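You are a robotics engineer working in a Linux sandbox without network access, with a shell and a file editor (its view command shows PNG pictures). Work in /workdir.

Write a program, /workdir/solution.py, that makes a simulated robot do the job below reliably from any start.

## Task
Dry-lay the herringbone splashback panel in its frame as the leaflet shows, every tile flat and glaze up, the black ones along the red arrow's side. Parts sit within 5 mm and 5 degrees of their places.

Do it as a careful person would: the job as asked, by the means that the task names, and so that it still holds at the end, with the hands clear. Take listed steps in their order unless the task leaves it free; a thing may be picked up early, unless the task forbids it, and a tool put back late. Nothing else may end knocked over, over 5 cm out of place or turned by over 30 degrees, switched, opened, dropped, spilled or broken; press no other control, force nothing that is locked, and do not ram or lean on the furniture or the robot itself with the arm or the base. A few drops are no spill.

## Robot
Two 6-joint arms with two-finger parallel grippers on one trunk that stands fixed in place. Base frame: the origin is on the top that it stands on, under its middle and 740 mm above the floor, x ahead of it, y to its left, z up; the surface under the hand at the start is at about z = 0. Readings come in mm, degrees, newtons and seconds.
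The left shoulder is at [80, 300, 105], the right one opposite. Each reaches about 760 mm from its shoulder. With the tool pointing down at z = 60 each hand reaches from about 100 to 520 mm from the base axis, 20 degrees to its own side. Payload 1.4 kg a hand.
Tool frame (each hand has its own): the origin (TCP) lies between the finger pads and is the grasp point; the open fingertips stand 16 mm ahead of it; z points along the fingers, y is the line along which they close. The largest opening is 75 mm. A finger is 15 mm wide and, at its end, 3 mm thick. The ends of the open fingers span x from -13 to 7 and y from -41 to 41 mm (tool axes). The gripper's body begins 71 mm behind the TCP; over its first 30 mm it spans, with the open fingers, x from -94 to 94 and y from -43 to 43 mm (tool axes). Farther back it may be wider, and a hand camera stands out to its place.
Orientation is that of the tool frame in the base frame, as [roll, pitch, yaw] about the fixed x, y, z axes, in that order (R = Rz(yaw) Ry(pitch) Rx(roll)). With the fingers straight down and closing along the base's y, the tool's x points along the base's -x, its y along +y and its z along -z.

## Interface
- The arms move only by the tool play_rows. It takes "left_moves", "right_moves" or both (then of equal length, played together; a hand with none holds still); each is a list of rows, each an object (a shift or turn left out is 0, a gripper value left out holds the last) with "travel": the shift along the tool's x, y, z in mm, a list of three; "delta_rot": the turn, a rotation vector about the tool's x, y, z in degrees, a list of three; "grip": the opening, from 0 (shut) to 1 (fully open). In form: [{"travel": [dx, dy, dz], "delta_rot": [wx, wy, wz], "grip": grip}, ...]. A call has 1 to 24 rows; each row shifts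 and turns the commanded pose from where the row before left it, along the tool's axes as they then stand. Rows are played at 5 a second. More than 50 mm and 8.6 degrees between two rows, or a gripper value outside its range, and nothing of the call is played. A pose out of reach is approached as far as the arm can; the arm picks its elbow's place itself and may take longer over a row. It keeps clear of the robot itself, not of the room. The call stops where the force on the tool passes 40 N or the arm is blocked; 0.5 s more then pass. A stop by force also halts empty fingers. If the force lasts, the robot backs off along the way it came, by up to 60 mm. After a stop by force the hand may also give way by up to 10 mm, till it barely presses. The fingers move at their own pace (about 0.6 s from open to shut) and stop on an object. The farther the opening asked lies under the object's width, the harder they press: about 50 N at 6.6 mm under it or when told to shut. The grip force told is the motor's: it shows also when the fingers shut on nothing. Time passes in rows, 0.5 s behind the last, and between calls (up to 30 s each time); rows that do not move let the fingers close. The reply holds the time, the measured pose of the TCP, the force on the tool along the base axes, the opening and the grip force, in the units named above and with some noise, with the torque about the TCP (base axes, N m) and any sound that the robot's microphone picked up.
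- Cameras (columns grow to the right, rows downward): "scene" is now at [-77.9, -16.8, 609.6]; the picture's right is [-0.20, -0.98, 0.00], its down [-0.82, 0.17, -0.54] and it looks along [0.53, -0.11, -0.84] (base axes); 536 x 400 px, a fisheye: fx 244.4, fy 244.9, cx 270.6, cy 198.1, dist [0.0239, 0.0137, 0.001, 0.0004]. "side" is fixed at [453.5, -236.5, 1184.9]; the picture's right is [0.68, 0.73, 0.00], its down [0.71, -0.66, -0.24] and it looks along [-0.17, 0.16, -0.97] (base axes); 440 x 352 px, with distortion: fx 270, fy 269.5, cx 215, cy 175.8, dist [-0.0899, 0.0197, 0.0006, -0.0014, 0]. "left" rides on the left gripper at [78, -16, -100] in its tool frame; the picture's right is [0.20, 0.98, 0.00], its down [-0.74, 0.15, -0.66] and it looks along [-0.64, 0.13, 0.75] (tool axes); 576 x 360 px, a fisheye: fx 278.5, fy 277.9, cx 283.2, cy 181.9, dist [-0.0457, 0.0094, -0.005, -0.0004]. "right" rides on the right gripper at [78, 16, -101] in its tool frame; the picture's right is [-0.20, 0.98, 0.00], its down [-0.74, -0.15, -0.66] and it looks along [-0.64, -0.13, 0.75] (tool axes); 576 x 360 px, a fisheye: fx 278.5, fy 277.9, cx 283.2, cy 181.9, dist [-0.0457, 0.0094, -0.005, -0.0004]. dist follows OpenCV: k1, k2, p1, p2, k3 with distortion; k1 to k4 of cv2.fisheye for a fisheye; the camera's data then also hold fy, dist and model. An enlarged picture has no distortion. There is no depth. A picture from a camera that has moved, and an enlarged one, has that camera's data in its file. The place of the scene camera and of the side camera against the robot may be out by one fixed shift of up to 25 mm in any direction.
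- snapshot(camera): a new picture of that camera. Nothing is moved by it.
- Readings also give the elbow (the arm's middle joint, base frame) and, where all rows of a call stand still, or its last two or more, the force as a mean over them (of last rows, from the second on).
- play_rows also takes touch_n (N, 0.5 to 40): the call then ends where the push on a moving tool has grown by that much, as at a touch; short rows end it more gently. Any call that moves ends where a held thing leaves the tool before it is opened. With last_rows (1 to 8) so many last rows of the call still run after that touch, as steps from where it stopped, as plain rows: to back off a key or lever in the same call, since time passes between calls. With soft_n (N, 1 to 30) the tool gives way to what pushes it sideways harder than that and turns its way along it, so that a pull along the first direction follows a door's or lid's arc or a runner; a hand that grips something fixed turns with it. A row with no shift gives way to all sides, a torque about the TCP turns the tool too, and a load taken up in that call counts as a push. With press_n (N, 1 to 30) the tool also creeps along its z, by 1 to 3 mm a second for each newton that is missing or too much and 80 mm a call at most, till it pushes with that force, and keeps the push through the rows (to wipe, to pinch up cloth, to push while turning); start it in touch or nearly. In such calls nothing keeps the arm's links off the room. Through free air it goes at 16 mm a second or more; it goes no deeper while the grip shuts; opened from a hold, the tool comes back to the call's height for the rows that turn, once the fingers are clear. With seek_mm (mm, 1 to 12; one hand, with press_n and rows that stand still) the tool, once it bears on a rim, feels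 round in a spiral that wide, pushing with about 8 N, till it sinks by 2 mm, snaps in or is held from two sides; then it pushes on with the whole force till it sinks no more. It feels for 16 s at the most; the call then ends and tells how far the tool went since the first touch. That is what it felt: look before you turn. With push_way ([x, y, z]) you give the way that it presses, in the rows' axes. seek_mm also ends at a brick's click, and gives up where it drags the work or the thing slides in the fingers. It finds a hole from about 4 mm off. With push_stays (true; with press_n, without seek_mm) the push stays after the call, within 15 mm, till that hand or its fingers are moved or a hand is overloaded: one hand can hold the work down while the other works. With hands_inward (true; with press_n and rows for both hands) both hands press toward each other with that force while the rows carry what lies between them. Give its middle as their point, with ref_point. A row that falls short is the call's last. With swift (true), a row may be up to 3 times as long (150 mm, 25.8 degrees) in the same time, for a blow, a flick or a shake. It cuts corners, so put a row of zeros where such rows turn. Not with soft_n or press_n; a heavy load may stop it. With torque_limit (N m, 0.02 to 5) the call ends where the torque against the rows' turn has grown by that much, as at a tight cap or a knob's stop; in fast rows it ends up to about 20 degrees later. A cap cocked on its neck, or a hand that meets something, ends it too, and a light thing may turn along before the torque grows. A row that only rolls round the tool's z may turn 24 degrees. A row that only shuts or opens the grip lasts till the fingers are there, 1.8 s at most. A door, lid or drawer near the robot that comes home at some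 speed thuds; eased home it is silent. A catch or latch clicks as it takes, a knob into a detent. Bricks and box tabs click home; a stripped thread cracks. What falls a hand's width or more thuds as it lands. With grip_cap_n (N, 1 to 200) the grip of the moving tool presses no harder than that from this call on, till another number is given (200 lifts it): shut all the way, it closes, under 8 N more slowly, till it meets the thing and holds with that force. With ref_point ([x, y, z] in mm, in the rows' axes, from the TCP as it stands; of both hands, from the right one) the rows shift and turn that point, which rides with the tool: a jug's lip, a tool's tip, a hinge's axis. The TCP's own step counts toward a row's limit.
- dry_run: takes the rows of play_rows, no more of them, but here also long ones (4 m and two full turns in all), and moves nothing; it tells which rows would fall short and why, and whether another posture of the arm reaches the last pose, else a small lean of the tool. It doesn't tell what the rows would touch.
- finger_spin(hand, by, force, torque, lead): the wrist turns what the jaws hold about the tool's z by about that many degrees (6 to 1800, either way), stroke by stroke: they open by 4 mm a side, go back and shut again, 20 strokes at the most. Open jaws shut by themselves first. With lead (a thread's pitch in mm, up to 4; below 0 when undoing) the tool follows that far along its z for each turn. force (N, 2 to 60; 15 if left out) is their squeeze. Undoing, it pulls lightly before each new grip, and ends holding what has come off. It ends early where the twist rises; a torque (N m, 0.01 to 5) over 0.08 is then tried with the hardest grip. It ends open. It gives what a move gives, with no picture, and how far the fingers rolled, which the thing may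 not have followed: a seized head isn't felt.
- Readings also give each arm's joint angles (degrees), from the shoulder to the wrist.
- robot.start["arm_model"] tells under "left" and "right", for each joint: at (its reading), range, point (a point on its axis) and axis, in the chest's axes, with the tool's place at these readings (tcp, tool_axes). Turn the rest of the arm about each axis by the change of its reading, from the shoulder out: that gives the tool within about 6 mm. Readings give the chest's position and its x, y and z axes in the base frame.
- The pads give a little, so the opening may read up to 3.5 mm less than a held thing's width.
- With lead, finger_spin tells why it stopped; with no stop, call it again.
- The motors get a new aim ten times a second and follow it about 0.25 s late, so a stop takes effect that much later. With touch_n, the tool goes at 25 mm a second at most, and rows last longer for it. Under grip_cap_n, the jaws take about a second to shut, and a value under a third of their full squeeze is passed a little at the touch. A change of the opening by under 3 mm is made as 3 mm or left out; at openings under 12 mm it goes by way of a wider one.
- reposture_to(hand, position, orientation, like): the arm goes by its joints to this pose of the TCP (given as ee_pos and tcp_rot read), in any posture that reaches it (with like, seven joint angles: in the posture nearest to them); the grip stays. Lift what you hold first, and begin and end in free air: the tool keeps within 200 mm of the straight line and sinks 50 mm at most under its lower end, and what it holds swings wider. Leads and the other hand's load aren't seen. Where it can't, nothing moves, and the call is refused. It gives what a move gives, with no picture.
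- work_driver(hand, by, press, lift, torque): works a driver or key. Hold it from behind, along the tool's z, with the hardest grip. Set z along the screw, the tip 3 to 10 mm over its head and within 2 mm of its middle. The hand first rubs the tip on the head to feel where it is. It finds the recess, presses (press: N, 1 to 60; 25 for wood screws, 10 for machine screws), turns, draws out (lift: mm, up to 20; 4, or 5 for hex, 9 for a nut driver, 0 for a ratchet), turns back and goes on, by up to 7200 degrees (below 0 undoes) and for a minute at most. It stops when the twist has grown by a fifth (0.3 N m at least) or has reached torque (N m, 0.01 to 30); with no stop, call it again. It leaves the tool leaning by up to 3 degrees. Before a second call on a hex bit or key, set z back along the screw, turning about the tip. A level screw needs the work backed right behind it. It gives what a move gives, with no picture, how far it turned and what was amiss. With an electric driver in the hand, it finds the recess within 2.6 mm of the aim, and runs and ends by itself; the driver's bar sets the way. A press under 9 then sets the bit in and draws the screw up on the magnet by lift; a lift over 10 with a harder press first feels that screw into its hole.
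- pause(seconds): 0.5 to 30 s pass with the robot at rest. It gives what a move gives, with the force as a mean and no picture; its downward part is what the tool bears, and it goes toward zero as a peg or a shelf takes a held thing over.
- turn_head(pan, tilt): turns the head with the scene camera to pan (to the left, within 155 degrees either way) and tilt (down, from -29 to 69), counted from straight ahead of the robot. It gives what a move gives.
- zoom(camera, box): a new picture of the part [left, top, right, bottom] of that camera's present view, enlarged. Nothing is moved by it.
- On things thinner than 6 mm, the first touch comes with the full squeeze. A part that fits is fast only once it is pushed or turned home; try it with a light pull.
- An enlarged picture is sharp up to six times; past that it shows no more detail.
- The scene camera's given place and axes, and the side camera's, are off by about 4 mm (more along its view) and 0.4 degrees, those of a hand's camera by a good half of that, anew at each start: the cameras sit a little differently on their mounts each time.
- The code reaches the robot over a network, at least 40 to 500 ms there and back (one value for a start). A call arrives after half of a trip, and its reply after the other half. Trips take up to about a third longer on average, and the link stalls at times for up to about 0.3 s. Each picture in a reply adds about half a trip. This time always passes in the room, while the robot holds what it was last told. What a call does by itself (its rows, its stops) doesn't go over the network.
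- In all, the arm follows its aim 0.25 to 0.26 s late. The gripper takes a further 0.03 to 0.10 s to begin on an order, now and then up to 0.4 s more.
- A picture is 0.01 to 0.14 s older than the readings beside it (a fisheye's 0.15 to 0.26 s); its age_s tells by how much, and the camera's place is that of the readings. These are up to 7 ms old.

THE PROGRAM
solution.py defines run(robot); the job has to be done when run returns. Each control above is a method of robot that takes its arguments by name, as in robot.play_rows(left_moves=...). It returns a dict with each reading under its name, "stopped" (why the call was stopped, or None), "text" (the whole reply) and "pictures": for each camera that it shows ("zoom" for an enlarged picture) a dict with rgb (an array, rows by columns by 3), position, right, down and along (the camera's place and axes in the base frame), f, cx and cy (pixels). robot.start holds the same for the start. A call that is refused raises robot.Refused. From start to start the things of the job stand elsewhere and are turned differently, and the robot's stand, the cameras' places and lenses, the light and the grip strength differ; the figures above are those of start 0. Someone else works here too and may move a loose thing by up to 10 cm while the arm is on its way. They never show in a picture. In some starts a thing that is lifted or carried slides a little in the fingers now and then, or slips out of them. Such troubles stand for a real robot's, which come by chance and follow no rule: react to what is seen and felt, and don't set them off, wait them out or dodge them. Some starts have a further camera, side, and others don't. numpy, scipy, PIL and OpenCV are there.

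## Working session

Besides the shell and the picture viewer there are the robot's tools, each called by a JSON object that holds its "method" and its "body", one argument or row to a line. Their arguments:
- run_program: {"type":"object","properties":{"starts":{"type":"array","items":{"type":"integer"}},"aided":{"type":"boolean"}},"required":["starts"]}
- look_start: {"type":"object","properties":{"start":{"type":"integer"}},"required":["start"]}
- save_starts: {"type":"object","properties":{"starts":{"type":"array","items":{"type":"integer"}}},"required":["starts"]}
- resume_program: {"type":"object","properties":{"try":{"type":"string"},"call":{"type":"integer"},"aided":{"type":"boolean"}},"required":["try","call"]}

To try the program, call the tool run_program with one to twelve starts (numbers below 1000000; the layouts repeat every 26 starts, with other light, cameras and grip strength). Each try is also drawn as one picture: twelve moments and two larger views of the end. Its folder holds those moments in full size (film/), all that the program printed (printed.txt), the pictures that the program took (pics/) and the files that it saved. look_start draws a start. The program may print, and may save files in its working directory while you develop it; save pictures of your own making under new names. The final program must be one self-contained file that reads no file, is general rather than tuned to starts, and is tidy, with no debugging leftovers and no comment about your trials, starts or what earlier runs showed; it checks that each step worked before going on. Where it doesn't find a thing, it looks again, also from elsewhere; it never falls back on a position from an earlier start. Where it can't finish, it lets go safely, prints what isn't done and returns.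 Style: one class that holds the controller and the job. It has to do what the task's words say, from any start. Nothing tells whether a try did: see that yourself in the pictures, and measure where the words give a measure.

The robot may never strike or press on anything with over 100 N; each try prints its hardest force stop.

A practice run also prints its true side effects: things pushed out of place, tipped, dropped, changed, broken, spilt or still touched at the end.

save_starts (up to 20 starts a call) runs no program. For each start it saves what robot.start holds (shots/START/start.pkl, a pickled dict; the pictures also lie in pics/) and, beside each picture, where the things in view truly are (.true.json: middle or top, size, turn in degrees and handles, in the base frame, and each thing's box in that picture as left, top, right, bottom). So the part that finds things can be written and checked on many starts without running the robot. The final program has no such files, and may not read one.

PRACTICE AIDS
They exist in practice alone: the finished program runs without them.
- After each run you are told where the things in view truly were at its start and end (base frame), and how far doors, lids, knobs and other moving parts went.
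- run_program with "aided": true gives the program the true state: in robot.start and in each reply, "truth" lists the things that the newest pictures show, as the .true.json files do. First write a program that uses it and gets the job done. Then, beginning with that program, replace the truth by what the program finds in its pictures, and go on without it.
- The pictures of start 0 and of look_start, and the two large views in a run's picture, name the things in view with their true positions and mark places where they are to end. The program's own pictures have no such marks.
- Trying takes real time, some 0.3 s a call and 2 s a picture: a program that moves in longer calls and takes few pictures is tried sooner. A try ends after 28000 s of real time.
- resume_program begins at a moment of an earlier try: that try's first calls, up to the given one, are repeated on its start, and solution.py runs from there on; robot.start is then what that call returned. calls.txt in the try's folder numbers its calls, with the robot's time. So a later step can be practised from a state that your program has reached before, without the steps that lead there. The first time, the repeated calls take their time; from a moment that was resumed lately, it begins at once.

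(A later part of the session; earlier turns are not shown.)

```bash
cd /workdir && cat src/f_job.py
```

```text
    # ---------------------------------------------------------------- handling a tile

    def approach(self, arm, tile, tool_in_tile, opening):
        """Brings the hand above a tile and makes sure that the tile is still where the map has it."""
        mapped = tile.pose
        self.take_turn(arm)
        self.travel(arm, self.raised(arm, tile.pose @ tool_in_tile, HOVER), opening)
        result = self.look(arm, tile, explore=150 if tile.slot is None else 0)
        if not any(tile is other for other in self.tiles) or result.focus < 0.5 and self.misplacement(tile, mapped) < 5:
            tile.failures += 1
            self.lose(arm, tile)
        if arm.lost is not None or self.misplacement(tile, mapped) > 20:
            raise RuntimeError(f'the {tile.kind} tile is not where it was')
        if self.misplacement(tile, mapped) > 5:
            self.move_to(arm, self.raised(arm, tile.pose @ tool_in_tile, 22))
            self.look(arm, tile)

    def pick(self, arm, tile, pose, lean):
        """Grips a tile, seen as lying at this one of its alike poses, and lifts it."""
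        width = TILE[tile.kind][1]
        tile.pose, grip = pose, self.grip(tile.kind, lean)
        self.approach(arm, tile, grip, width + 12)
        rooms = self.finger_room(tile, tile.pose)
        if not min(rooms) or not self.within_reach(arm, tile.pose @ grip, -2):
            tile.failures += 1
            raise RuntimeError(f'the {tile.kind} tile cannot be gripped as planned')
        left, right = ((room - 5) / 2 for room in rooms)
        grip = shift(0, (left - right) / 2) @ grip
        above = shift(0, 0, GRIP_DEPTH[tile.kind] + 7)
        self.move_to(arm, shift(0, 0, 3) @ above @ tile.pose @ grip, 12, width + left + right)
        if min(rooms) < 12:
            self.look(arm, tile)
        self.settle(arm, above @ tile.pose @ grip, np.clip(min(left, right) - 1, 0.8, 2.5), 3)
        self.settle(arm, shift(0, 0, 0.6) @ tile.pose @ grip, 2.5, 1.6, lead=5)
        for _ in range(3):
            self.look(arm, tile)
            before = arm.reading
            arrived = self.settle(arm, tile.pose @ grip, 2.5, 1.1, lead=6)
            if size_of(change_between(before, arm.reading)) < 3.5:
                break
        if not arrived and change_between(self.true_pose(arm), tile.pose @ grip)[2] < -1.8:
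            tile.failures += 1
            raise RuntimeError(f'the fingers did not get down beside the {tile.kind} tile')
        self.set_opening(arm, 0)
        if abs(arm.width - width + 0.5) > 4:
            tile.failures += 1
            self.set_opening(arm, width + left + right)
            raise RuntimeError(f'the fingers did not close on the {tile.kind} tile')
        cv2.fillConvexPoly(self.bench.bare.view(np.uint8), np.int32(self.cells(self.footprint(tile, margin=10))[::-1]).T, 1)
        arm.held, arm.hold, tile.spread = tile, inverse(self.true_pose(arm)) @ tile.pose, HELD
        arm.hold[1, 3] = 0
        arm.grasp = arm.hold
        self.move_by(arm, [0, 0, 16, 0, 0, 0], 6)
        if self.look(arm, tile).focus < 0.35:
            print(f'The {tile.kind} tile in the fingers is hard to see.')
        self.rise(arm)

    def release(self, arm, by):
        """Opens the fingers by so much, and lifts the hand clear."""
        self.relax(arm)
        self.set_opening(arm, TILE[self.let_go(arm).kind][1] + by)
        self.move_by(arm, [0, 0, 26, 0, 0, 0], 6.5)

    def put_down(self, arm, spot):
        """Sets the held tile on the bare bench."""
        tile = arm.held
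        self.travel(arm, self.raised(arm, spot @ inverse(arm.hold), HOVER))
        self.look(arm, tile, explore=150)
        if any(gap(self.footprint(tile, spot), outline) < 6 for outline, _ in self.obstacles(tile)):
            raise RuntimeError('the spot for the tile is taken')
        self.move_to(arm, shift(0, 0, 8) @ spot @ inverse(arm.hold), 10)
        self.settle(arm, shift(0, 0, -1) @ spot @ inverse(arm.hold), 4, 1.5, lead=6, tries=3)
        self.release(arm, 14)
        tile.pose, tile.spread = flat(*tile.pose[:2, 3], yaw_of(tile.pose)), LOOSE
        if self.look(arm, tile).focus < 0.4:
            self.lose(arm, tile)
        self.rise(arm)

    def drag(self, arm, tile, tool_in_tile, way, pressing):
        """Sets the shut fingers on a tile or behind it, and draws them along a way (in the tile's axes) as far as they go."""
        self.approach(arm, tile, tool_in_tile, 0)
        start, length = tile.pose @ tool_in_tile, np.linalg.norm(way)
        direction = tile.pose[:3, :3] @ way / length * [1, 1, 0]
        # The farther out, the softer the arm, and the farther its command has to lead.
        lead = 4 + math.dist(start[:2, 3], arm.base[:2]) ** 2 / 11000
        above = shift(0, 0, 4 if pressing else TILE[tile.kind][2] + 3)
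        self.move_to(arm, shift(0, 0, 5) @ above @ start, 12)
        self.settle(arm, above @ start, 2, 2, lead)
        if pressing:
            self.move_by(arm, [0, 0, change_between(self.true_pose(arm), start)[2] - lead, 0, 0, 0], 4)
        else:
            self.settle(arm, start, 3, 2, lead / 2, 3)
        first, first_command, sent = self.true_pose(arm), arm.command, 0.0
        while sent < length + 2 * lead + 8:
            gone = change_between(first, self.true_pose(arm))[:3]
            if gone @ direction > length + 5 * (not pressing):
                break
            astray = (gone - direction * (gone @ direction)) * [1, 1, not pressing] * ramp(length, 8, 14)
            step = max(2.0 + length / 20, min(15.0, length + 4 - sent))
            sent += step
            if not self.move_by(arm, np.r_[direction * step - np.clip(0.5 * astray, -4, 4), 0, 0, 0], 4):
                break
        gone = change_between(first, self.true_pose(arm))[:3]
        self.move_by(arm, np.r_[-0.85 * (change_between(first_command, arm.command)[:3] - gone)[:2], 0, 0, 0, 0], 6)
        self.move_by(arm, [0, 0, 32 + change_between(arm.command, arm.reading)[2], 0, 0, 0], 9)
        tile.pose = self.pushed(tile, transform(tool_in_tile, TIP_AHEAD * UP), way * np.clip(gone @ direction / length, 0, 2))

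    # ---------------------------------------------------------------- laying a tile in the frame

    def plan_entry(self, tile, aim):
        """How a tile gets to its aim: it comes down a little aside, clear of its neighbours, and then slides up to them.

        Gives the aim, centred if it lies between two tiles; the shift aside; the least room there; whether that is over a batten.
        """
        def room(outlines, axis):
            own = self.footprint(tile, aim)
            low, high = -99.0, 99.0
            for outline in outlines:
                if min(own[:, 1 - axis].max() - outline[:, 1 - axis].min(), outline[:, 1 - axis].max() - own[:, 1 - axis].min()) > 7:
                    if outline[:, axis].mean() > own[:, axis].mean():
                        high = min(high, outline[:, axis].min() - own[:, axis].max())
                    else:
                        low = max(low, outline[:, axis].max() - own[:, axis].min())
            return low, high

        to_frame = inverse(self.frame.pose)
        tiles = [transform(to_frame, self.footprint(other)) for other in self.tiles if other.slot is not None and other is not tile]
        battens = [transform(to_frame, outline) for outline in self.battens()]
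        aside, least, over_batten = np.zeros(2), 4.5, np.zeros(2, bool)
        for axis in (0, 1):
            low, high = room(tiles + battens, axis)
            if high - low < 9:
                low, high = room(tiles, axis)
                over_batten[axis] = high - low >= 9
            if high - low < 9:
                aim = shift(*np.eye(2)[axis] * (low + high) / 2) @ aim
                least = min(least, (high - low) / 2)
            else:
                aside[axis] = np.clip(0, low + 4.5, high - 4.5)
        return Record(aim=aim, aside=aside, least=least, over_batten=over_batten)

    def guide(self, arm, goal, sideways, up, lead=8.0):
        """Brings the held tile to a pose in the frame's axes by eye; gives the change that it still misses by, in those axes."""
        for _ in range(3):
            self.settle(arm, self.frame.pose @ goal @ inverse(arm.hold), sideways, up, lead)
            before = self.true_pose(arm) @ arm.hold
            if not self.look(arm, arm.held).trusted:
                raise RuntimeError('the frame is not where it was')
            if size_of(change_between(before, arm.held.pose)) < 1.5 * sideways:
                break
        self.settle(arm, self.frame.pose @ goal @ inverse(arm.hold), sideways, up, lead, tries=4)
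        return change_between(inverse(self.frame.pose) @ self.true_pose(arm) @ arm.hold, goal)

    def lay(self, arm, slot, pose):
        """Lays the held tile in its place, which is this one of the place's alike poses."""
        tile, aim = arm.held, inverse(self.frame.pose) @ pose

        def tool_for(goal, height):
            return self.frame.pose @ shift(0, 0, height) @ goal @ inverse(arm.hold)

        self.travel(arm, self.raised(arm, tool_for(shift(*self.plan_entry(tile, aim).aside) @ aim, 0), HOVER - BOARD))
        for attempt in range(4):
            if not self.look(arm, tile).trusted:
                raise RuntimeError('the frame is not where it was')
            if not self.within_reach(arm, tool_for(aim, 6), -2):
                raise RuntimeError('the tile has turned in the fingers')
            entry = self.plan_entry(tile, aim)
            start, inward = shift(*entry.aside) @ entry.aim, -np.sign(entry.aside) * (np.abs(entry.aside) > 1)
            goal = shift(*inward * np.where(entry.over_batten, 1.3, 0.3)) @ entry.aim
            release = self.release_height(tile, tile.kind, self.frame.pose @ entry.aim, inverse(arm.hold))
            slide = max(release + 1.2, BATTEN_TOP - BOARD + 2.2 if entry.over_batten.any() else 3)
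            self.move_to(arm, tool_for(start, TILE['black'][2] + 5), 10)
            if entry.least < 4:
                self.guide(arm, shift(0, 0, 16) @ start, 1.0, 2)
                self.settle(arm, tool_for(start, 13.5), 0.8, 1.3)
            elif attempt:
                self.guide(arm, shift(0, 0, 19) @ start, 1.5, 2)
            else:
                self.settle(arm, tool_for(start, 19), 2, 2.5)
            self.settle(arm, tool_for(start, slide), 2.2, 1.3, lead=6, tries=4)
            self.guide(arm, shift(0, 0, slide) @ goal, 1.3, 1.6, lead=11 if entry.over_batten.any() else 7)
            self.settle(arm, tool_for(goal, release - 0.5), 1.8, 1.2, lead=6, tries=4)
            miss = change_between(inverse(self.frame.pose) @ self.true_pose(arm) @ arm.hold, shift(0, 0, release) @ entry.aim)
            if (np.where(inward, miss[:2] * inward, np.abs(miss[:2])) < 2 + attempt).all() and miss[2] > -2.2 - attempt / 2:
                break
            self.relax(arm)
            self.move_by(arm, [0, 0, 24, 0, 0, 0], 6)
        else:
            raise RuntimeError(f'the {tile.kind} tile does not go into its place')
        self.release(arm, 9)
        tile.pose, tile.failures = flat(*tile.pose[:2, 3], yaw_of(tile.pose), BOARD), 0
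        tile.slot, slot.tile = slot, tile
        self.inspect(arm, tile)

    def inspect(self, arm, tile):
        """Looks at a tile that was let go, from two places if need be, and notes how it lies."""
        tile.spread = LOOSE if tile.kind == 'black' else ASKEW
        result = self.look(arm, tile)
        if result.focus < 0.6 or self.sticks_up(tile) > (0.8 if tile.kind == 'blue' else 2):
            if result.focus > 0.4 and tile.spread is ASKEW:
                tile.spread = 2 * result.focus_doubt
            self.rise(arm)
            here = self.true_pose(arm)
            stations = [tool for tool in self.viewpoints(arm, tile.pose[:3, 3], HOVER + 24) if math.dist(tool[:2, 3], here[:2, 3]) > 40]
            self.travel(arm, (stations + [here])[0])
            if max(result.focus, self.look(arm, tile).focus) < 0.4:
                self.lose(arm, tile)
        if self.sticks_up(tile) < 3.2:
            eye, top = (self.true_pose(arm) @ arm.lens)[:3, 3], transform(tile.pose, 12 * UP)
            middle = eye + (top - eye) * (self.floor_under(tile) + 12 - eye[2]) / (top[2] - eye[2])
            tile.pose, tile.spread = flat(*middle[:2], yaw_of(tile.pose), middle[2] - 12), LOOSE if tile.slot is None else LAID
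        else:
            tile.spread = PERCHED
        self.rise(arm)

    def floor_under(self, tile):
        return BOARD * (np.abs(transform(inverse(self.frame.pose), tile.pose[:3, 3])[:2]) < OPENING).all()

    def sticks_up(self, tile):
        """How far the highest corner of a tile is off the bench or the frame's board."""
        return self.footprint(tile)[:, 2].max() - self.floor_under(tile)

    def nudge(self, tile, goal):
        """Draws a laid tile to this pose with the shut fingers."""
        way = (inverse(tile.pose) @ goal)[:3, 3] * [1, 1, 0]
        plan = self.plan_touch(tile, TILE[tile.kind][2] * UP, way)
        if plan is None:
            raise RuntimeError(f'the {tile.kind} tile cannot be reached')
        self.drag(plan[1], tile, plan[2], way, True)
        tile.pose = flat(*tile.pose[:2, 3], yaw_of(tile.pose), BOARD)
        self.inspect(plan[1], tile)

    def correct(self, slot):
        """Draws a tile that lies off its place there, and one that rests on an edge toward its low side."""
        tile = slot.tile
        goal = self.frame.pose @ slot.place
        tile.failures += 1
        if (self.misplacement(tile, goal) > 16 or tile.spread is PERCHED and tile.failures > 2) and self.ways_to_take(tile):
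            slot.tile, tile.slot, tile.failures, tile.spread = None, None, 0, tile.spread if tile.spread is PERCHED else LOOSE
            return
        if tilt_of(tile.pose) > 1:
            downhill = tile.pose[:2, 2] / np.linalg.norm(tile.pose[:2, 2])
            goal = shift(*downhill * max(1.0, 3 - change_between(tile.pose, goal)[:2] @ downhill)) @ goal
        self.nudge(tile, make_pose(tile.pose[:3, :3], [*goal[:2, 3], tile.pose[2, 3]]))

    # ---------------------------------------------------------------- the job

    def make_room(self, slot):
        """Draws a neighbour aside if a place between two laid tiles has become too narrow; tells whether it did."""
        wanted = Record(kind=slot.kind, pose=self.frame.pose @ slot.aim)
        if self.plan_entry(wanted, slot.aim).least > 0.7 or slot.widened >= 2:
            return False
        slot.widened += 1
        near = [tile for tile in self.tiles if tile.slot is not None and gap(self.footprint(tile), self.footprint(wanted)) < 3
                and abs((inverse(wanted.pose) @ tile.pose)[0, 3]) < 40]
        tile = min(near, key=lambda tile: gap(self.footprint(tile), self.footprint(wanted)) - (tile.slot.place[1, 3] < slot.place[1, 3]))
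        away = self.frame.pose[:2, 1] * np.sign(tile.slot.place[1, 3] - slot.place[1, 3])
        self.nudge(tile, shift(*2.5 * away) @ tile.pose)
        return True

    def find_lost(self, arm):
        """Looks for a tile round the place where it was lost."""
        tile, arm.lost = arm.lost, None
        known = len(self.loose_tiles(tile.kind))
        for station in self.viewpoints(arm, tile.pose[:3, 3], 110)[:5]:
            result = self.look_from(arm, station)
            if len(self.loose_tiles(tile.kind)) > known:
                return
            if (pose := self.fallen_in(result.view, tile)) is not None:
                tile.pose = pose
                self.tiles.append(tile)
                self.inspect(arm, tile)
                return

    def recover(self):
        """Lifts both hands, sets down what they still hold, and looks for what they have lost."""
        for arm in self.arms:
            self.rise(arm)
            if arm.held is not None:
                tile = arm.held
                tile.failures += 1
                spots = [pose for spot in self.free_spots(tile) for pose in self.alike_poses(tile.kind, spot)
                         if math.dist(spot[:2, 3], arm.base[:2]) < 620]
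                spots.sort(key=lambda spot: size_of(change_between(tile.pose, spot)))
                self.put_down(arm, next((spot for spot in spots if self.strain(arm, spot @ inverse(arm.hold), 0) < 20),
                                        self.resting(tile, self.true_pose(arm) @ arm.hold)))
            if arm.lost is not None:
                self.find_lost(arm)

    def is_done(self, slot):
        """Whether the place's tile lies flat and well within the tolerance."""
        if slot.tile is None or slot.tile.spread is not LAID:
            return False
        off = inverse(self.frame.pose @ slot.place) @ slot.tile.pose
        return np.linalg.norm(off[:2, 3]) < 3.5 and abs(wrapped(yaw_of(off), 90)) < 3.5

    def work_on(self, slot):
        """Does the next thing that this place needs."""
        self.recover()
        if slot.tile is None and not self.loose_tiles(slot.kind):
            self.survey()
            self.search(slot.kind)
        for tile in self.loose_tiles(slot.kind):
            if slot.tile is None and not tile.failures > 2 and self.misplacement(tile, self.frame.pose @ slot.place) < 8:
                tile.slot, slot.tile, tile.spread = slot, tile, LAID if tile.spread is LOOSE else tile.spread
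                return
        if slot.tile is not None:
            self.correct(slot)
        elif not self.make_room(slot):
            self.fetch(slot)

    def fetch(self, slot):
        """Lays a tile in this place, or brings one a step nearer to that."""
        plan = self.plan(slot)
        if plan is None:
            for tile in self.loose_tiles(slot.kind):
                self.forget(tile)
            raise RuntimeError(f'no {slot.kind} tile is within reach')
        if plan.action == 'drag':
            self.drag(plan.arm, plan.tile, plan.tool, plan.way, plan.pressing)
            self.lose(plan.arm, plan.tile)
            return
        self.pick(plan.arm, plan.tile, plan.start, plan.lean)
        if plan.action == 'relay':
            self.put_down(plan.arm, plan.goal)
        else:
            self.lay(plan.arm, slot, plan.goal)

    @staticmethod
    def attempt(label, step):
        try:
            step()
        except RuntimeError as trouble:
            print(f'{label}: {trouble}')
            return False
        return True

    def lay_panel(self):
        """Works through the places in the leaflet's order; tells whether each got its tile."""
        for slot in self.slots:
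            while not self.is_done(slot) and slot.steps < STEPS_PER_PLACE:
                slot.steps += 1
                self.attempt(slot.name, lambda: self.work_on(slot))
            if slot.tile is None:
                return False
        return True

    def stand_back(self):
        self.recover()
        for arm in self.arms:
            self.park(arm)

    def check_panel(self):
        """Looks at the whole panel with the scene camera, and has a hand look again at each tile that does not show clearly."""
        self.stand_back()
        view = self.scene_view(self.frame.pose[:3, 3], 85)
        result = self.fit(view, self.frame.pose, np.diag(spread(2, 1, 0.2, 0.3) ** 2), [self.frame] + [slot.tile for slot in self.slots], (4, 2.5, 2))
        print('PANEL', np.round(result.support, 2), np.round(result.shown, 2))

    def run(self):
        self.take_readings(self.robot.turn_head(pan=0, tilt=69))
        self.scene_pose = self.camera_pose(self.robot.snapshot(camera='scene')['pictures']['scene'])
        self.finish()

    def finish(self):
        if self.lay_panel():
            self.attempt('last look', self.check_panel)
            self.lay_panel()
        for _ in range(4):
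            if self.attempt('standing back', self.stand_back):
                break
        undone = [slot.name for slot in self.slots if not self.is_done(slot)]
        print('Not done: ' + ', '.join(undone) if undone else 'The panel is laid.')


def run(robot):
    Tiler(robot).run()
```

```bash
cd /workdir && cat src/d_map.py
```

```text
    # ---------------------------------------------------------------- the map of the bench

    @staticmethod
    def footprint(tile, pose=None, margin=0.0):
        length, width, _ = TILE[tile.kind]
        return rectangle(tile.pose if pose is None else pose, length + 2 * margin, width + 2 * margin)

    def frame_footprint(self):
        return rectangle(self.frame.pose, *(2 * (OPENING + BATTEN)))

    def battens(self):
        return [rectangle(self.frame.pose @ shift(*(low + high)[:2] / 2), *(high - low)[:2]) for low, high in self.solids('frame')]

    def feet(self):
        """The outlines of the robot's feet on the bench."""
        return [rectangle(shift(*arm.base[:2]), 70, 195) for arm in self.arms] + [rectangle(shift(*MAST[0]), 90, 90)]

    def obstacles(self, but):
        """The outline and the top of everything that lies on the bench, but for one tile."""
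        return [(outline, BATTEN_TOP) for outline in self.battens()] + [(outline, 5.0) for outline in self.feet()] + [
            (self.footprint(tile), self.footprint(tile)[:, 2].max() + TILE[tile.kind][2]) for tile in self.tiles if tile is not but]

    def survey(self):
        """Looks the bench over with the scene camera, both arms out of the way."""
        swing = next(self.park_swings)
        for arm in self.arms:
            self.park(arm, swing)
        views = [self.scene_view([x, y, 0]) for x in (30, 450) for y in (-480, 0, 480)]
        if self.frame is None:
            self.find_frame(views)
        plan = self.from_above(views, MAP_LOW, MAP_HIGH, 12)
        self.map_bench(plan)
        self.map_tiles(views, plan)

    def find_frame(self, views):
        """Finds the frame and its arrow; the frame's known size also sets the scene camera's height and tilt right."""
        plan = self.from_above(views, MAP_LOW, MAP_HIGH, BATTEN_TOP)
        for _, x, y, yaw in self.match(plan, 2 * OPENING, range(0, 180, 5), plan.thing, plan.wood, (-40, -2), (3, 19), 100)[:3]:
            view = self.scene_view([x, y, 0], 100)
            frame = Record(kind='frame', pose=flat(x, y, yaw), spread=spread(20, 0.01, 0.002, 4))
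            result = self.fit(view, view.pose, np.diag(spread(0.1, 14, 0.5, 0.01) ** 2), [frame], (14, 10, 7, 4, 2.5, 2))
            correction = result.camera @ inverse(view.pose)
            view.pose, pose = result.camera, result.poses[0]
            near = self.from_above([view], pose[:2, 3] - 230, pose[:2, 3] + 230, BATTEN_TOP)
            ends = [pose, pose @ turn('z', 180)]
            reds = [self.share(near, near.red, end @ shift(OPENING[0] + BATTEN / 2, 0), BATTEN, 40) for end in ends]
            if result.support[0] > 0.4 and max(reds) > 0.04 + 2 * min(reds):
                frame.pose, frame.spread = ends[int(np.argmax(reds))], FIXED
                self.frame, self.scene_correction = frame, correction @ self.scene_correction
                for other in views:
                    other.pose = correction @ other.pose
                return
        raise RuntimeError('the frame with its red arrow was not found')

    def map_bench(self, plan):
        """Notes where the bench top is, where it is bare, and how far each spot is from the standing leaflet."""
        wood = cv2.morphologyEx(np.uint8(plan.wood > 0.5), cv2.MORPH_OPEN, np.ones((15, 15), np.uint8))
        count, labels, stats, middles = cv2.connectedComponentsWithStats(wood)
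        pieces = [i for i in range(1, count) if stats[i, cv2.CC_STAT_AREA] > 1500
                  and np.linalg.norm(MAP_LOW + 2 * middles[i, ::-1] - self.frame.pose[:2, 3]) < 800]
        spots = cv2.findNonZero(np.uint8(np.isin(labels, pieces)))
        top = cv2.fillConvexPoly(np.zeros_like(wood), cv2.convexHull(spots), 1)
        things = cv2.morphologyEx(np.uint8(plan.thing > 0.5), cv2.MORPH_CLOSE, np.ones((3, 3), np.uint8)) & top
        cv2.fillConvexPoly(things, np.int32(self.cells(self.frame_footprint())[::-1]).T, 0)
        outlines = cv2.findContours(things, cv2.RETR_EXTERNAL, cv2.CHAIN_APPROX_SIMPLE)[0]
        square = np.uint8(self.stencil((84, 84), yaw_of(self.frame.pose), -99, 0) > 0)
        large = cv2.morphologyEx(cv2.drawContours(things, outlines, -1, 1, -1), cv2.MORPH_OPEN, square)
        large[:self.cells(np.array([150, 0]))[0]] = 0
        self.bench = Record(top=top > 0, bare=plan.wood > 0.5, to_leaflet=2 * cv2.distanceTransform(1 - large, cv2.DIST_L2, 5))

    def map_tiles(self, views, plan, confirmed=()):
        """Drops loose tiles from the map that are gone, and adds those that show up."""
        self.tiles = [tile for tile in self.tiles if tile.pose[2, 3] > 3 or any(tile is other for other in confirmed)
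                      or self.share(plan, plan.wood, tile.pose, *np.subtract(TILE[tile.kind][:2], 8)) < 0.55]
        places = []
        for kinds, period in ((('green', 'white'), 180), (('blue',), 90), (('black',), 180)):
            found = self.match(plan, TILE[kinds[0]][:2], range(0, period, 10), plan.thing, plan.wood)
            places += [(score, kind, flat(x, y, yaw)) for score, x, y, yaw in found if score > 0.45 for kind in kinds]
        settled = [self.footprint(tile) for tile in self.tiles if tile.spread is PERCHED] + [self.footprint(tile) for tile in confirmed]
        for _, kind, pose in sorted(places, key=lambda place: -place[0]):
            tile = Record(kind=kind, pose=pose, spread=spread(8, 0.005, 0.005, 6), slot=None, failures=0)
            core = self.footprint(tile, margin=-7)
            if (any(gap(core, outline) < 0 for outline in [self.frame_footprint()] + settled)
                    or any(gap(self.footprint(tile, margin=-10), outline) < -12 for outline in self.feet())
                    or self.bench.to_leaflet[self.cells(pose[:3, 3])] < 8 or not self.has_colour(plan, kind, pose)
                    or self.share(plan, plan.seen, pose, *np.add(TILE[kind][:2], 14)) < 0.86):
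                continue
            view = max(views, key=lambda view: self.in_sight(view, self.pixels(view, core)).sum()
                       - np.abs(self.pixels(view, pose[:3, 3]) / len(view.rgb) - 0.5).max())
            result = self.fit(view, view.pose, np.diag(FIXED ** 2), [tile], (8, 5, 3, 2))
            if result.support[0] < 0.6 or result.sides[0] < (3 if kind == 'black' else 4):
                continue
            tile.pose, tile.spread = result.poses[0], LOOSE
            settled.append(self.footprint(tile))
            known = [other for other in self.tiles
                     if other.spread is LOOSE and gap(self.footprint(other), self.footprint(tile, margin=-7)) < 0]
            same = next((other for other in known if other.kind in (kind, 'green' if kind == 'white' else kind)), None)
            self.tiles = [other for other in self.tiles if other is same or not any(other is twin for twin in known)]
            if same is None:
                self.tiles.append(tile)
            elif self.misplacement(same, tile.pose) > 7:
                same.pose = min(self.alike_poses(kind, tile.pose), key=lambda alike: abs(wrapped(yaw_of(alike) - yaw_of(same.pose))))

    @staticmethod
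    def alike_poses(kind, pose):
        """The poses in which a tile looks the same."""
        return [pose @ turn('z', yaw) for yaw in range(0, 360, 90 if kind == 'blue' else 180)]

    def misplacement(self, tile, pose):
        """How far the tile's worst corner is from lying at this pose, seen from above."""
        return min(np.linalg.norm((self.footprint(tile) - self.footprint(tile, alike))[:, :2], axis=1).max()
                   for alike in self.alike_poses(tile.kind, pose))

    def loose_tiles(self, kind):
        return [tile for tile in self.tiles if tile.kind == kind and tile.slot is None]

    def forget(self, tile):
        self.tiles = [other for other in self.tiles if other is not tile]
        if tile.slot is not None:
            tile.slot.tile, tile.slot = None, None

    def lose(self, arm, tile):
        """Takes a tile off the map; this arm is to look for it."""
        self.forget(tile)
        arm.lost = tile

    def without_things(self, cells, but=None):
        """These cells of the map, less those that the frame, the tiles and the robot take up."""
        cells = np.uint8(cells)
        for outline in [self.frame_footprint()] + [outline for outline, _ in self.obstacles(but)]:
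            cv2.fillConvexPoly(cells, np.int32(self.cells(outline)[::-1]).T, 0)
        return cells

    def resting(self, tile, pose):
        """The pose in which a tile comes to rest at this place, on whatever lies there."""
        level = flat(*pose[:2, 3], yaw_of(pose))
        length, width, _ = TILE[tile.kind]
        spots = np.array(list(itertools.product(np.linspace(-1, 1, 21) * (length / 2 - 2), np.linspace(-1, 1, 11) * (width / 2 - 2), [1])))
        points, heights = transform(level, spots)[:, :2], np.zeros(len(spots))
        for outline, top in self.obstacles(tile) + [(self.frame_footprint(), BOARD)]:
            if gap(outline, self.footprint(tile, level)) < 0:
                heights = np.maximum(heights, [top * (cv2.pointPolygonTest(np.float32(outline[:, :2]), point, False) > 0) for point in points])
        along, across, z = linprog([0, 0, 1], -spots, -heights, bounds=(None, None)).x
        return level @ shift(0, 0, z) @ turn('y', -math.degrees(math.atan(along))) @ turn('x', math.degrees(math.atan(across)))

    def search(self, kind):
        """Goes over the parts of the bench that the map does not explain with the hands' cameras, until such a tile is found."""
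        stations = [(arm, self.about_base(arm, swing, radius, 100, 0, lean)) for arm in self.arms
                    for swing in range(-135, 136, 15) for radius, lean in ((210, 0), (300, 0), (400, 0), (500, 20))]
        stations = [(arm, tool) for arm, tool in stations if self.within_reach(arm, tool, 3)]
        while stations and not self.loose_tiles(kind):
            unclear = self.without_things(self.bench.top & ~self.bench.bare & (self.bench.to_leaflet > 10))
            unclear = cv2.GaussianBlur(np.float32(cv2.erode(unclear, np.ones((7, 7)))), (0, 0), 35)
            best = max(range(len(stations)), key=lambda i: unclear[self.cells(stations[i][1][:3, 3])])
            arm, tool = stations.pop(best)
            if unclear[self.cells(tool[:3, 3])] < 0.012:
                return
            self.attempt('search', lambda: self.look_from(arm, tool))

    # ---------------------------------------------------------------- looking with a hand

    def take_turn(self, arm):
        """Clears the way for this arm and, the first time, gets to know it."""
        self.park(self.other(arm))
        self.rise(arm)
        if not arm.calibrated:
            self.calibrate(arm)

    def calibrate(self, arm):
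        """Measures the camera against the fingertips, and the arm's error against the things on the bench."""
        marks = [tile.pose[:3, 3] for tile in self.tiles] + list(self.frame_footprint()) * 2
        stations = [self.about_base(arm, swing, radius, 85) for swing in range(-100, 101, 20) for radius in (240, 320, 400)]
        stations = sorted((tool for tool in stations if self.within_reach(arm, tool, 2)), key=lambda tool: -sum(
            math.exp(-(np.linalg.norm(mark[:2] - tool[:2, 3]) / 130) ** 2) for mark in marks))
        earlier, looks = None, 0
        for number, tool in enumerate(stations[:9]):
            self.travel(arm, tool, FULL_OPENING)
            if arm.lens is arm.mount:
                place = self.find_fingertips(arm)
                if place is not None and earlier is not None and np.linalg.norm(place - earlier) < 0.8:
                    arm.lens = make_pose(arm.mount[:3, :3], place)
                earlier = place
            if arm.lens is not arm.mount or number > 5:
                looks += self.look(arm).trusted
            if looks >= 2:
                break
        arm.calibrated = True

    def look_from(self, arm, tool):
        self.take_turn(arm)
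        self.travel(arm, tool, FULL_OPENING)
        return self.look(arm, explore=230)

    def viewpoints(self, arm, point, height):
        """Poses at this height from which the hand's camera sees a point of the bench past the fingers."""
        outward = math.degrees(math.atan2(point[1] - arm.base[1], point[0] - arm.base[0]))
        tools = [flat(*point[:2], yaw, height) @ shift(x - 4 * lean, y) @ turn('y', 180 - lean) for lean in (0, 20, 35)
                 for yaw in (yaw_of(arm.reading), outward) for x, y in ((60, 0), (30, 80), (30, -80), (-50, 0))]
        return [tool for tool in tools if self.within_reach(arm, tool, 1)]

    def look(self, arm, focus=None, explore=0):
        """Takes a picture with the hand and brings the arm's error and the poses of the things in it up to date.

        The result tells whether the picture could be trusted, and how much of the focus's outline agrees with it.
        """
        view = self.hand_view(arm)
        if arm.held is not None:
            arm.held.pose = view.tool @ arm.grasp
        things = [self.frame] + [tile for tile in self.tiles if np.linalg.norm(tile.pose[:2, 3] - view.tool[:2, 3]) < 230]
        to_pose = self.error_map(arm, arm.reading)
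        covariance = to_pose @ arm.doubt @ to_pose.T
        result = self.fit(view, view.tool, covariance, things)
        resting = np.array([thing is not arm.held for thing in things])

        def trusted(fit):
            return fit.agreeing[resting].sum() > max(24, 0.45 * resting[fit.edges.owner].sum())

        if not trusted(result) or covariance[0, 0] + covariance[1, 1] > 100:
            for offset in self.offsets(view, things, covariance):
                other = self.fit(view, view.tool, covariance, things, (10, 7, 4, 2.5, 1.5, 1.2), offset)
                if other.agreeing[resting].sum() > result.agreeing[resting].sum():
                    result = other
        result.trusted, result.focus, result.view, result.things = trusted(result), 0.0, view, things
        if result.trusted:
            self.learn_error(arm, result.change, result.covariance)
            view.pose = result.camera
        for thing, pose, doubt, support, pinned in zip(things, result.poses, result.doubts, result.support, result.pinned):
            if thing is arm.held:
                self.update_hold(arm, arm.lens @ inverse(result.camera) @ pose, support)
            elif result.trusted and thing is not self.frame and support > 0.4 and pinned > 0.2:
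                thing.pose = pose
            if thing is focus and (result.trusted or thing is arm.held):
                result.focus, result.focus_doubt = min(support, 1.5 * pinned), doubt
        if explore:
            if arm.held is not None:
                self.cover(view, transform(arm.held.pose, CUBE * np.add(TILE[arm.held.kind], 4) / 2 + 7 * UP))
            self.explore(view, explore, [thing for thing, support, sides in zip(things, result.support, result.sides)
                                         if thing.spread is LOOSE and result.trusted and support > 0.6 and sides > 2])
        return result

    def update_hold(self, arm, hold, support):
        """Takes over how the tile is seen to sit in the fingers; a larger change only where no other edges are near it."""
        outline = self.footprint(arm.held)
        if support > 0.35 and size_of(change_between(arm.grasp, hold)) < 3:
            arm.hold = hold
        elif support > 0.5 and all(top < outline[:, 2].min() - 5 or gap(outline, other) > 6 for other, top in self.obstacles(arm.held)):
            arm.hold = arm.grasp = hold
        arm.held.pose = self.true_pose(arm) @ arm.hold

    def offsets(self, view, things, covariance):
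        """Shifts of the camera's estimate that would make a mapped thing meet a like thing in the picture."""
        middle = view.tool[:2, 3]
        plan = self.from_above([view], middle - 260, middle + 260, 14)
        limit = 12 + 3.5 * math.sqrt(max(covariance[0, 0], covariance[1, 1]))
        offsets = []
        for thing in things:
            yaws = yaw_of(thing.pose) + np.array([-5, 0, 5])
            if thing is self.frame:
                places = self.match(plan, 2 * OPENING, yaws, plan.thing, plan.wood, (-20, -2), (3, 19))
            elif thing.spread is LOOSE:
                places = [place for place in self.match(plan, TILE[thing.kind][:2], yaws, plan.thing, plan.wood) if place[0] > 0.4]
            else:
                continue
            near = [thing.pose[:2, 3] - (x, y) for _, x, y, _ in places if math.dist(thing.pose[:2, 3], (x, y)) < limit]
            offsets += [(math.dist(thing.pose[:2, 3], middle), offset) for offset in near[:1]]
        return [offset for _, offset in sorted(offsets, key=lambda entry: entry[0])[:4]]

    def explore(self, view, reach, confirmed):
        """Maps what a hand's picture shows within this reach of the fingers."""
        low = np.clip(2 * np.floor((view.pose[:2, 3] + 0.6 * view.pose[2, 3] * view.pose[:2, 2] - reach) / 2), MAP_LOW, MAP_HIGH - 2 * reach)
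        plan = self.from_above([view], low, low + 2 * reach, 12)
        self.map_tiles([view], plan, confirmed)
        row, column = self.cells(low)
        patch = np.s_[row:row + reach, column:column + reach]
        self.bench.bare[patch] = np.where(plan.seen, plan.wood > 0.5, self.bench.bare[patch])

    def fallen_in(self, view, tile):
        """The pose near its last known one at which this picture shows a lost tile, lying on whatever it fell on; or None."""
        eye, height, fits = view.pose[:3, 3], TILE[tile.kind][2], []
        for z in (14, 30):
            plan = self.from_above([view], tile.pose[:2, 3] - 160, tile.pose[:2, 3] + 160, z)
            size = np.multiply(GLAZE[tile.kind][:2], 2)
            inside = plan.black if tile.kind == 'black' else plan.thing * (1 - plan.edge)
            for _, x, y, yaw in self.match(plan, size, range(0, 180, 6), inside, plan.edge, (-99, -5), (-2, 2), 12)[:14]:
                pose = flat(x, y, yaw)
                if self.share(plan, getattr(plan, tile.kind), pose, *(size - 8)) < 0.3:
                    continue
                for _ in range(3):
                    top = self.resting(tile, pose)[2, 3] + height
                    pose = flat(*(eye + ([x, y, z] - eye) * (top - eye[2]) / (z - eye[2]))[:2], yaw)
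                guess = Record(kind=tile.kind, pose=self.resting(tile, pose), spread=spread(6, 3, 4, 5))
                result = self.fit(view, view.pose, np.diag(FIXED ** 2), [guess], (10, 7, 4, 2.5, 1.5))
                guess.pose = result.poses[0]
                known = any(other.kind == tile.kind and self.misplacement(guess, other.pose) < 7 for other in self.tiles)
                if not known and result.shown[0] > 0.55 and result.pinned[0] > 0.45 and result.support[0] > 0.65:
                    fits.append((result.support[0] * result.shown[0], guess.pose))
        return max(fits, key=lambda entry: entry[0])[1] if fits else None
```

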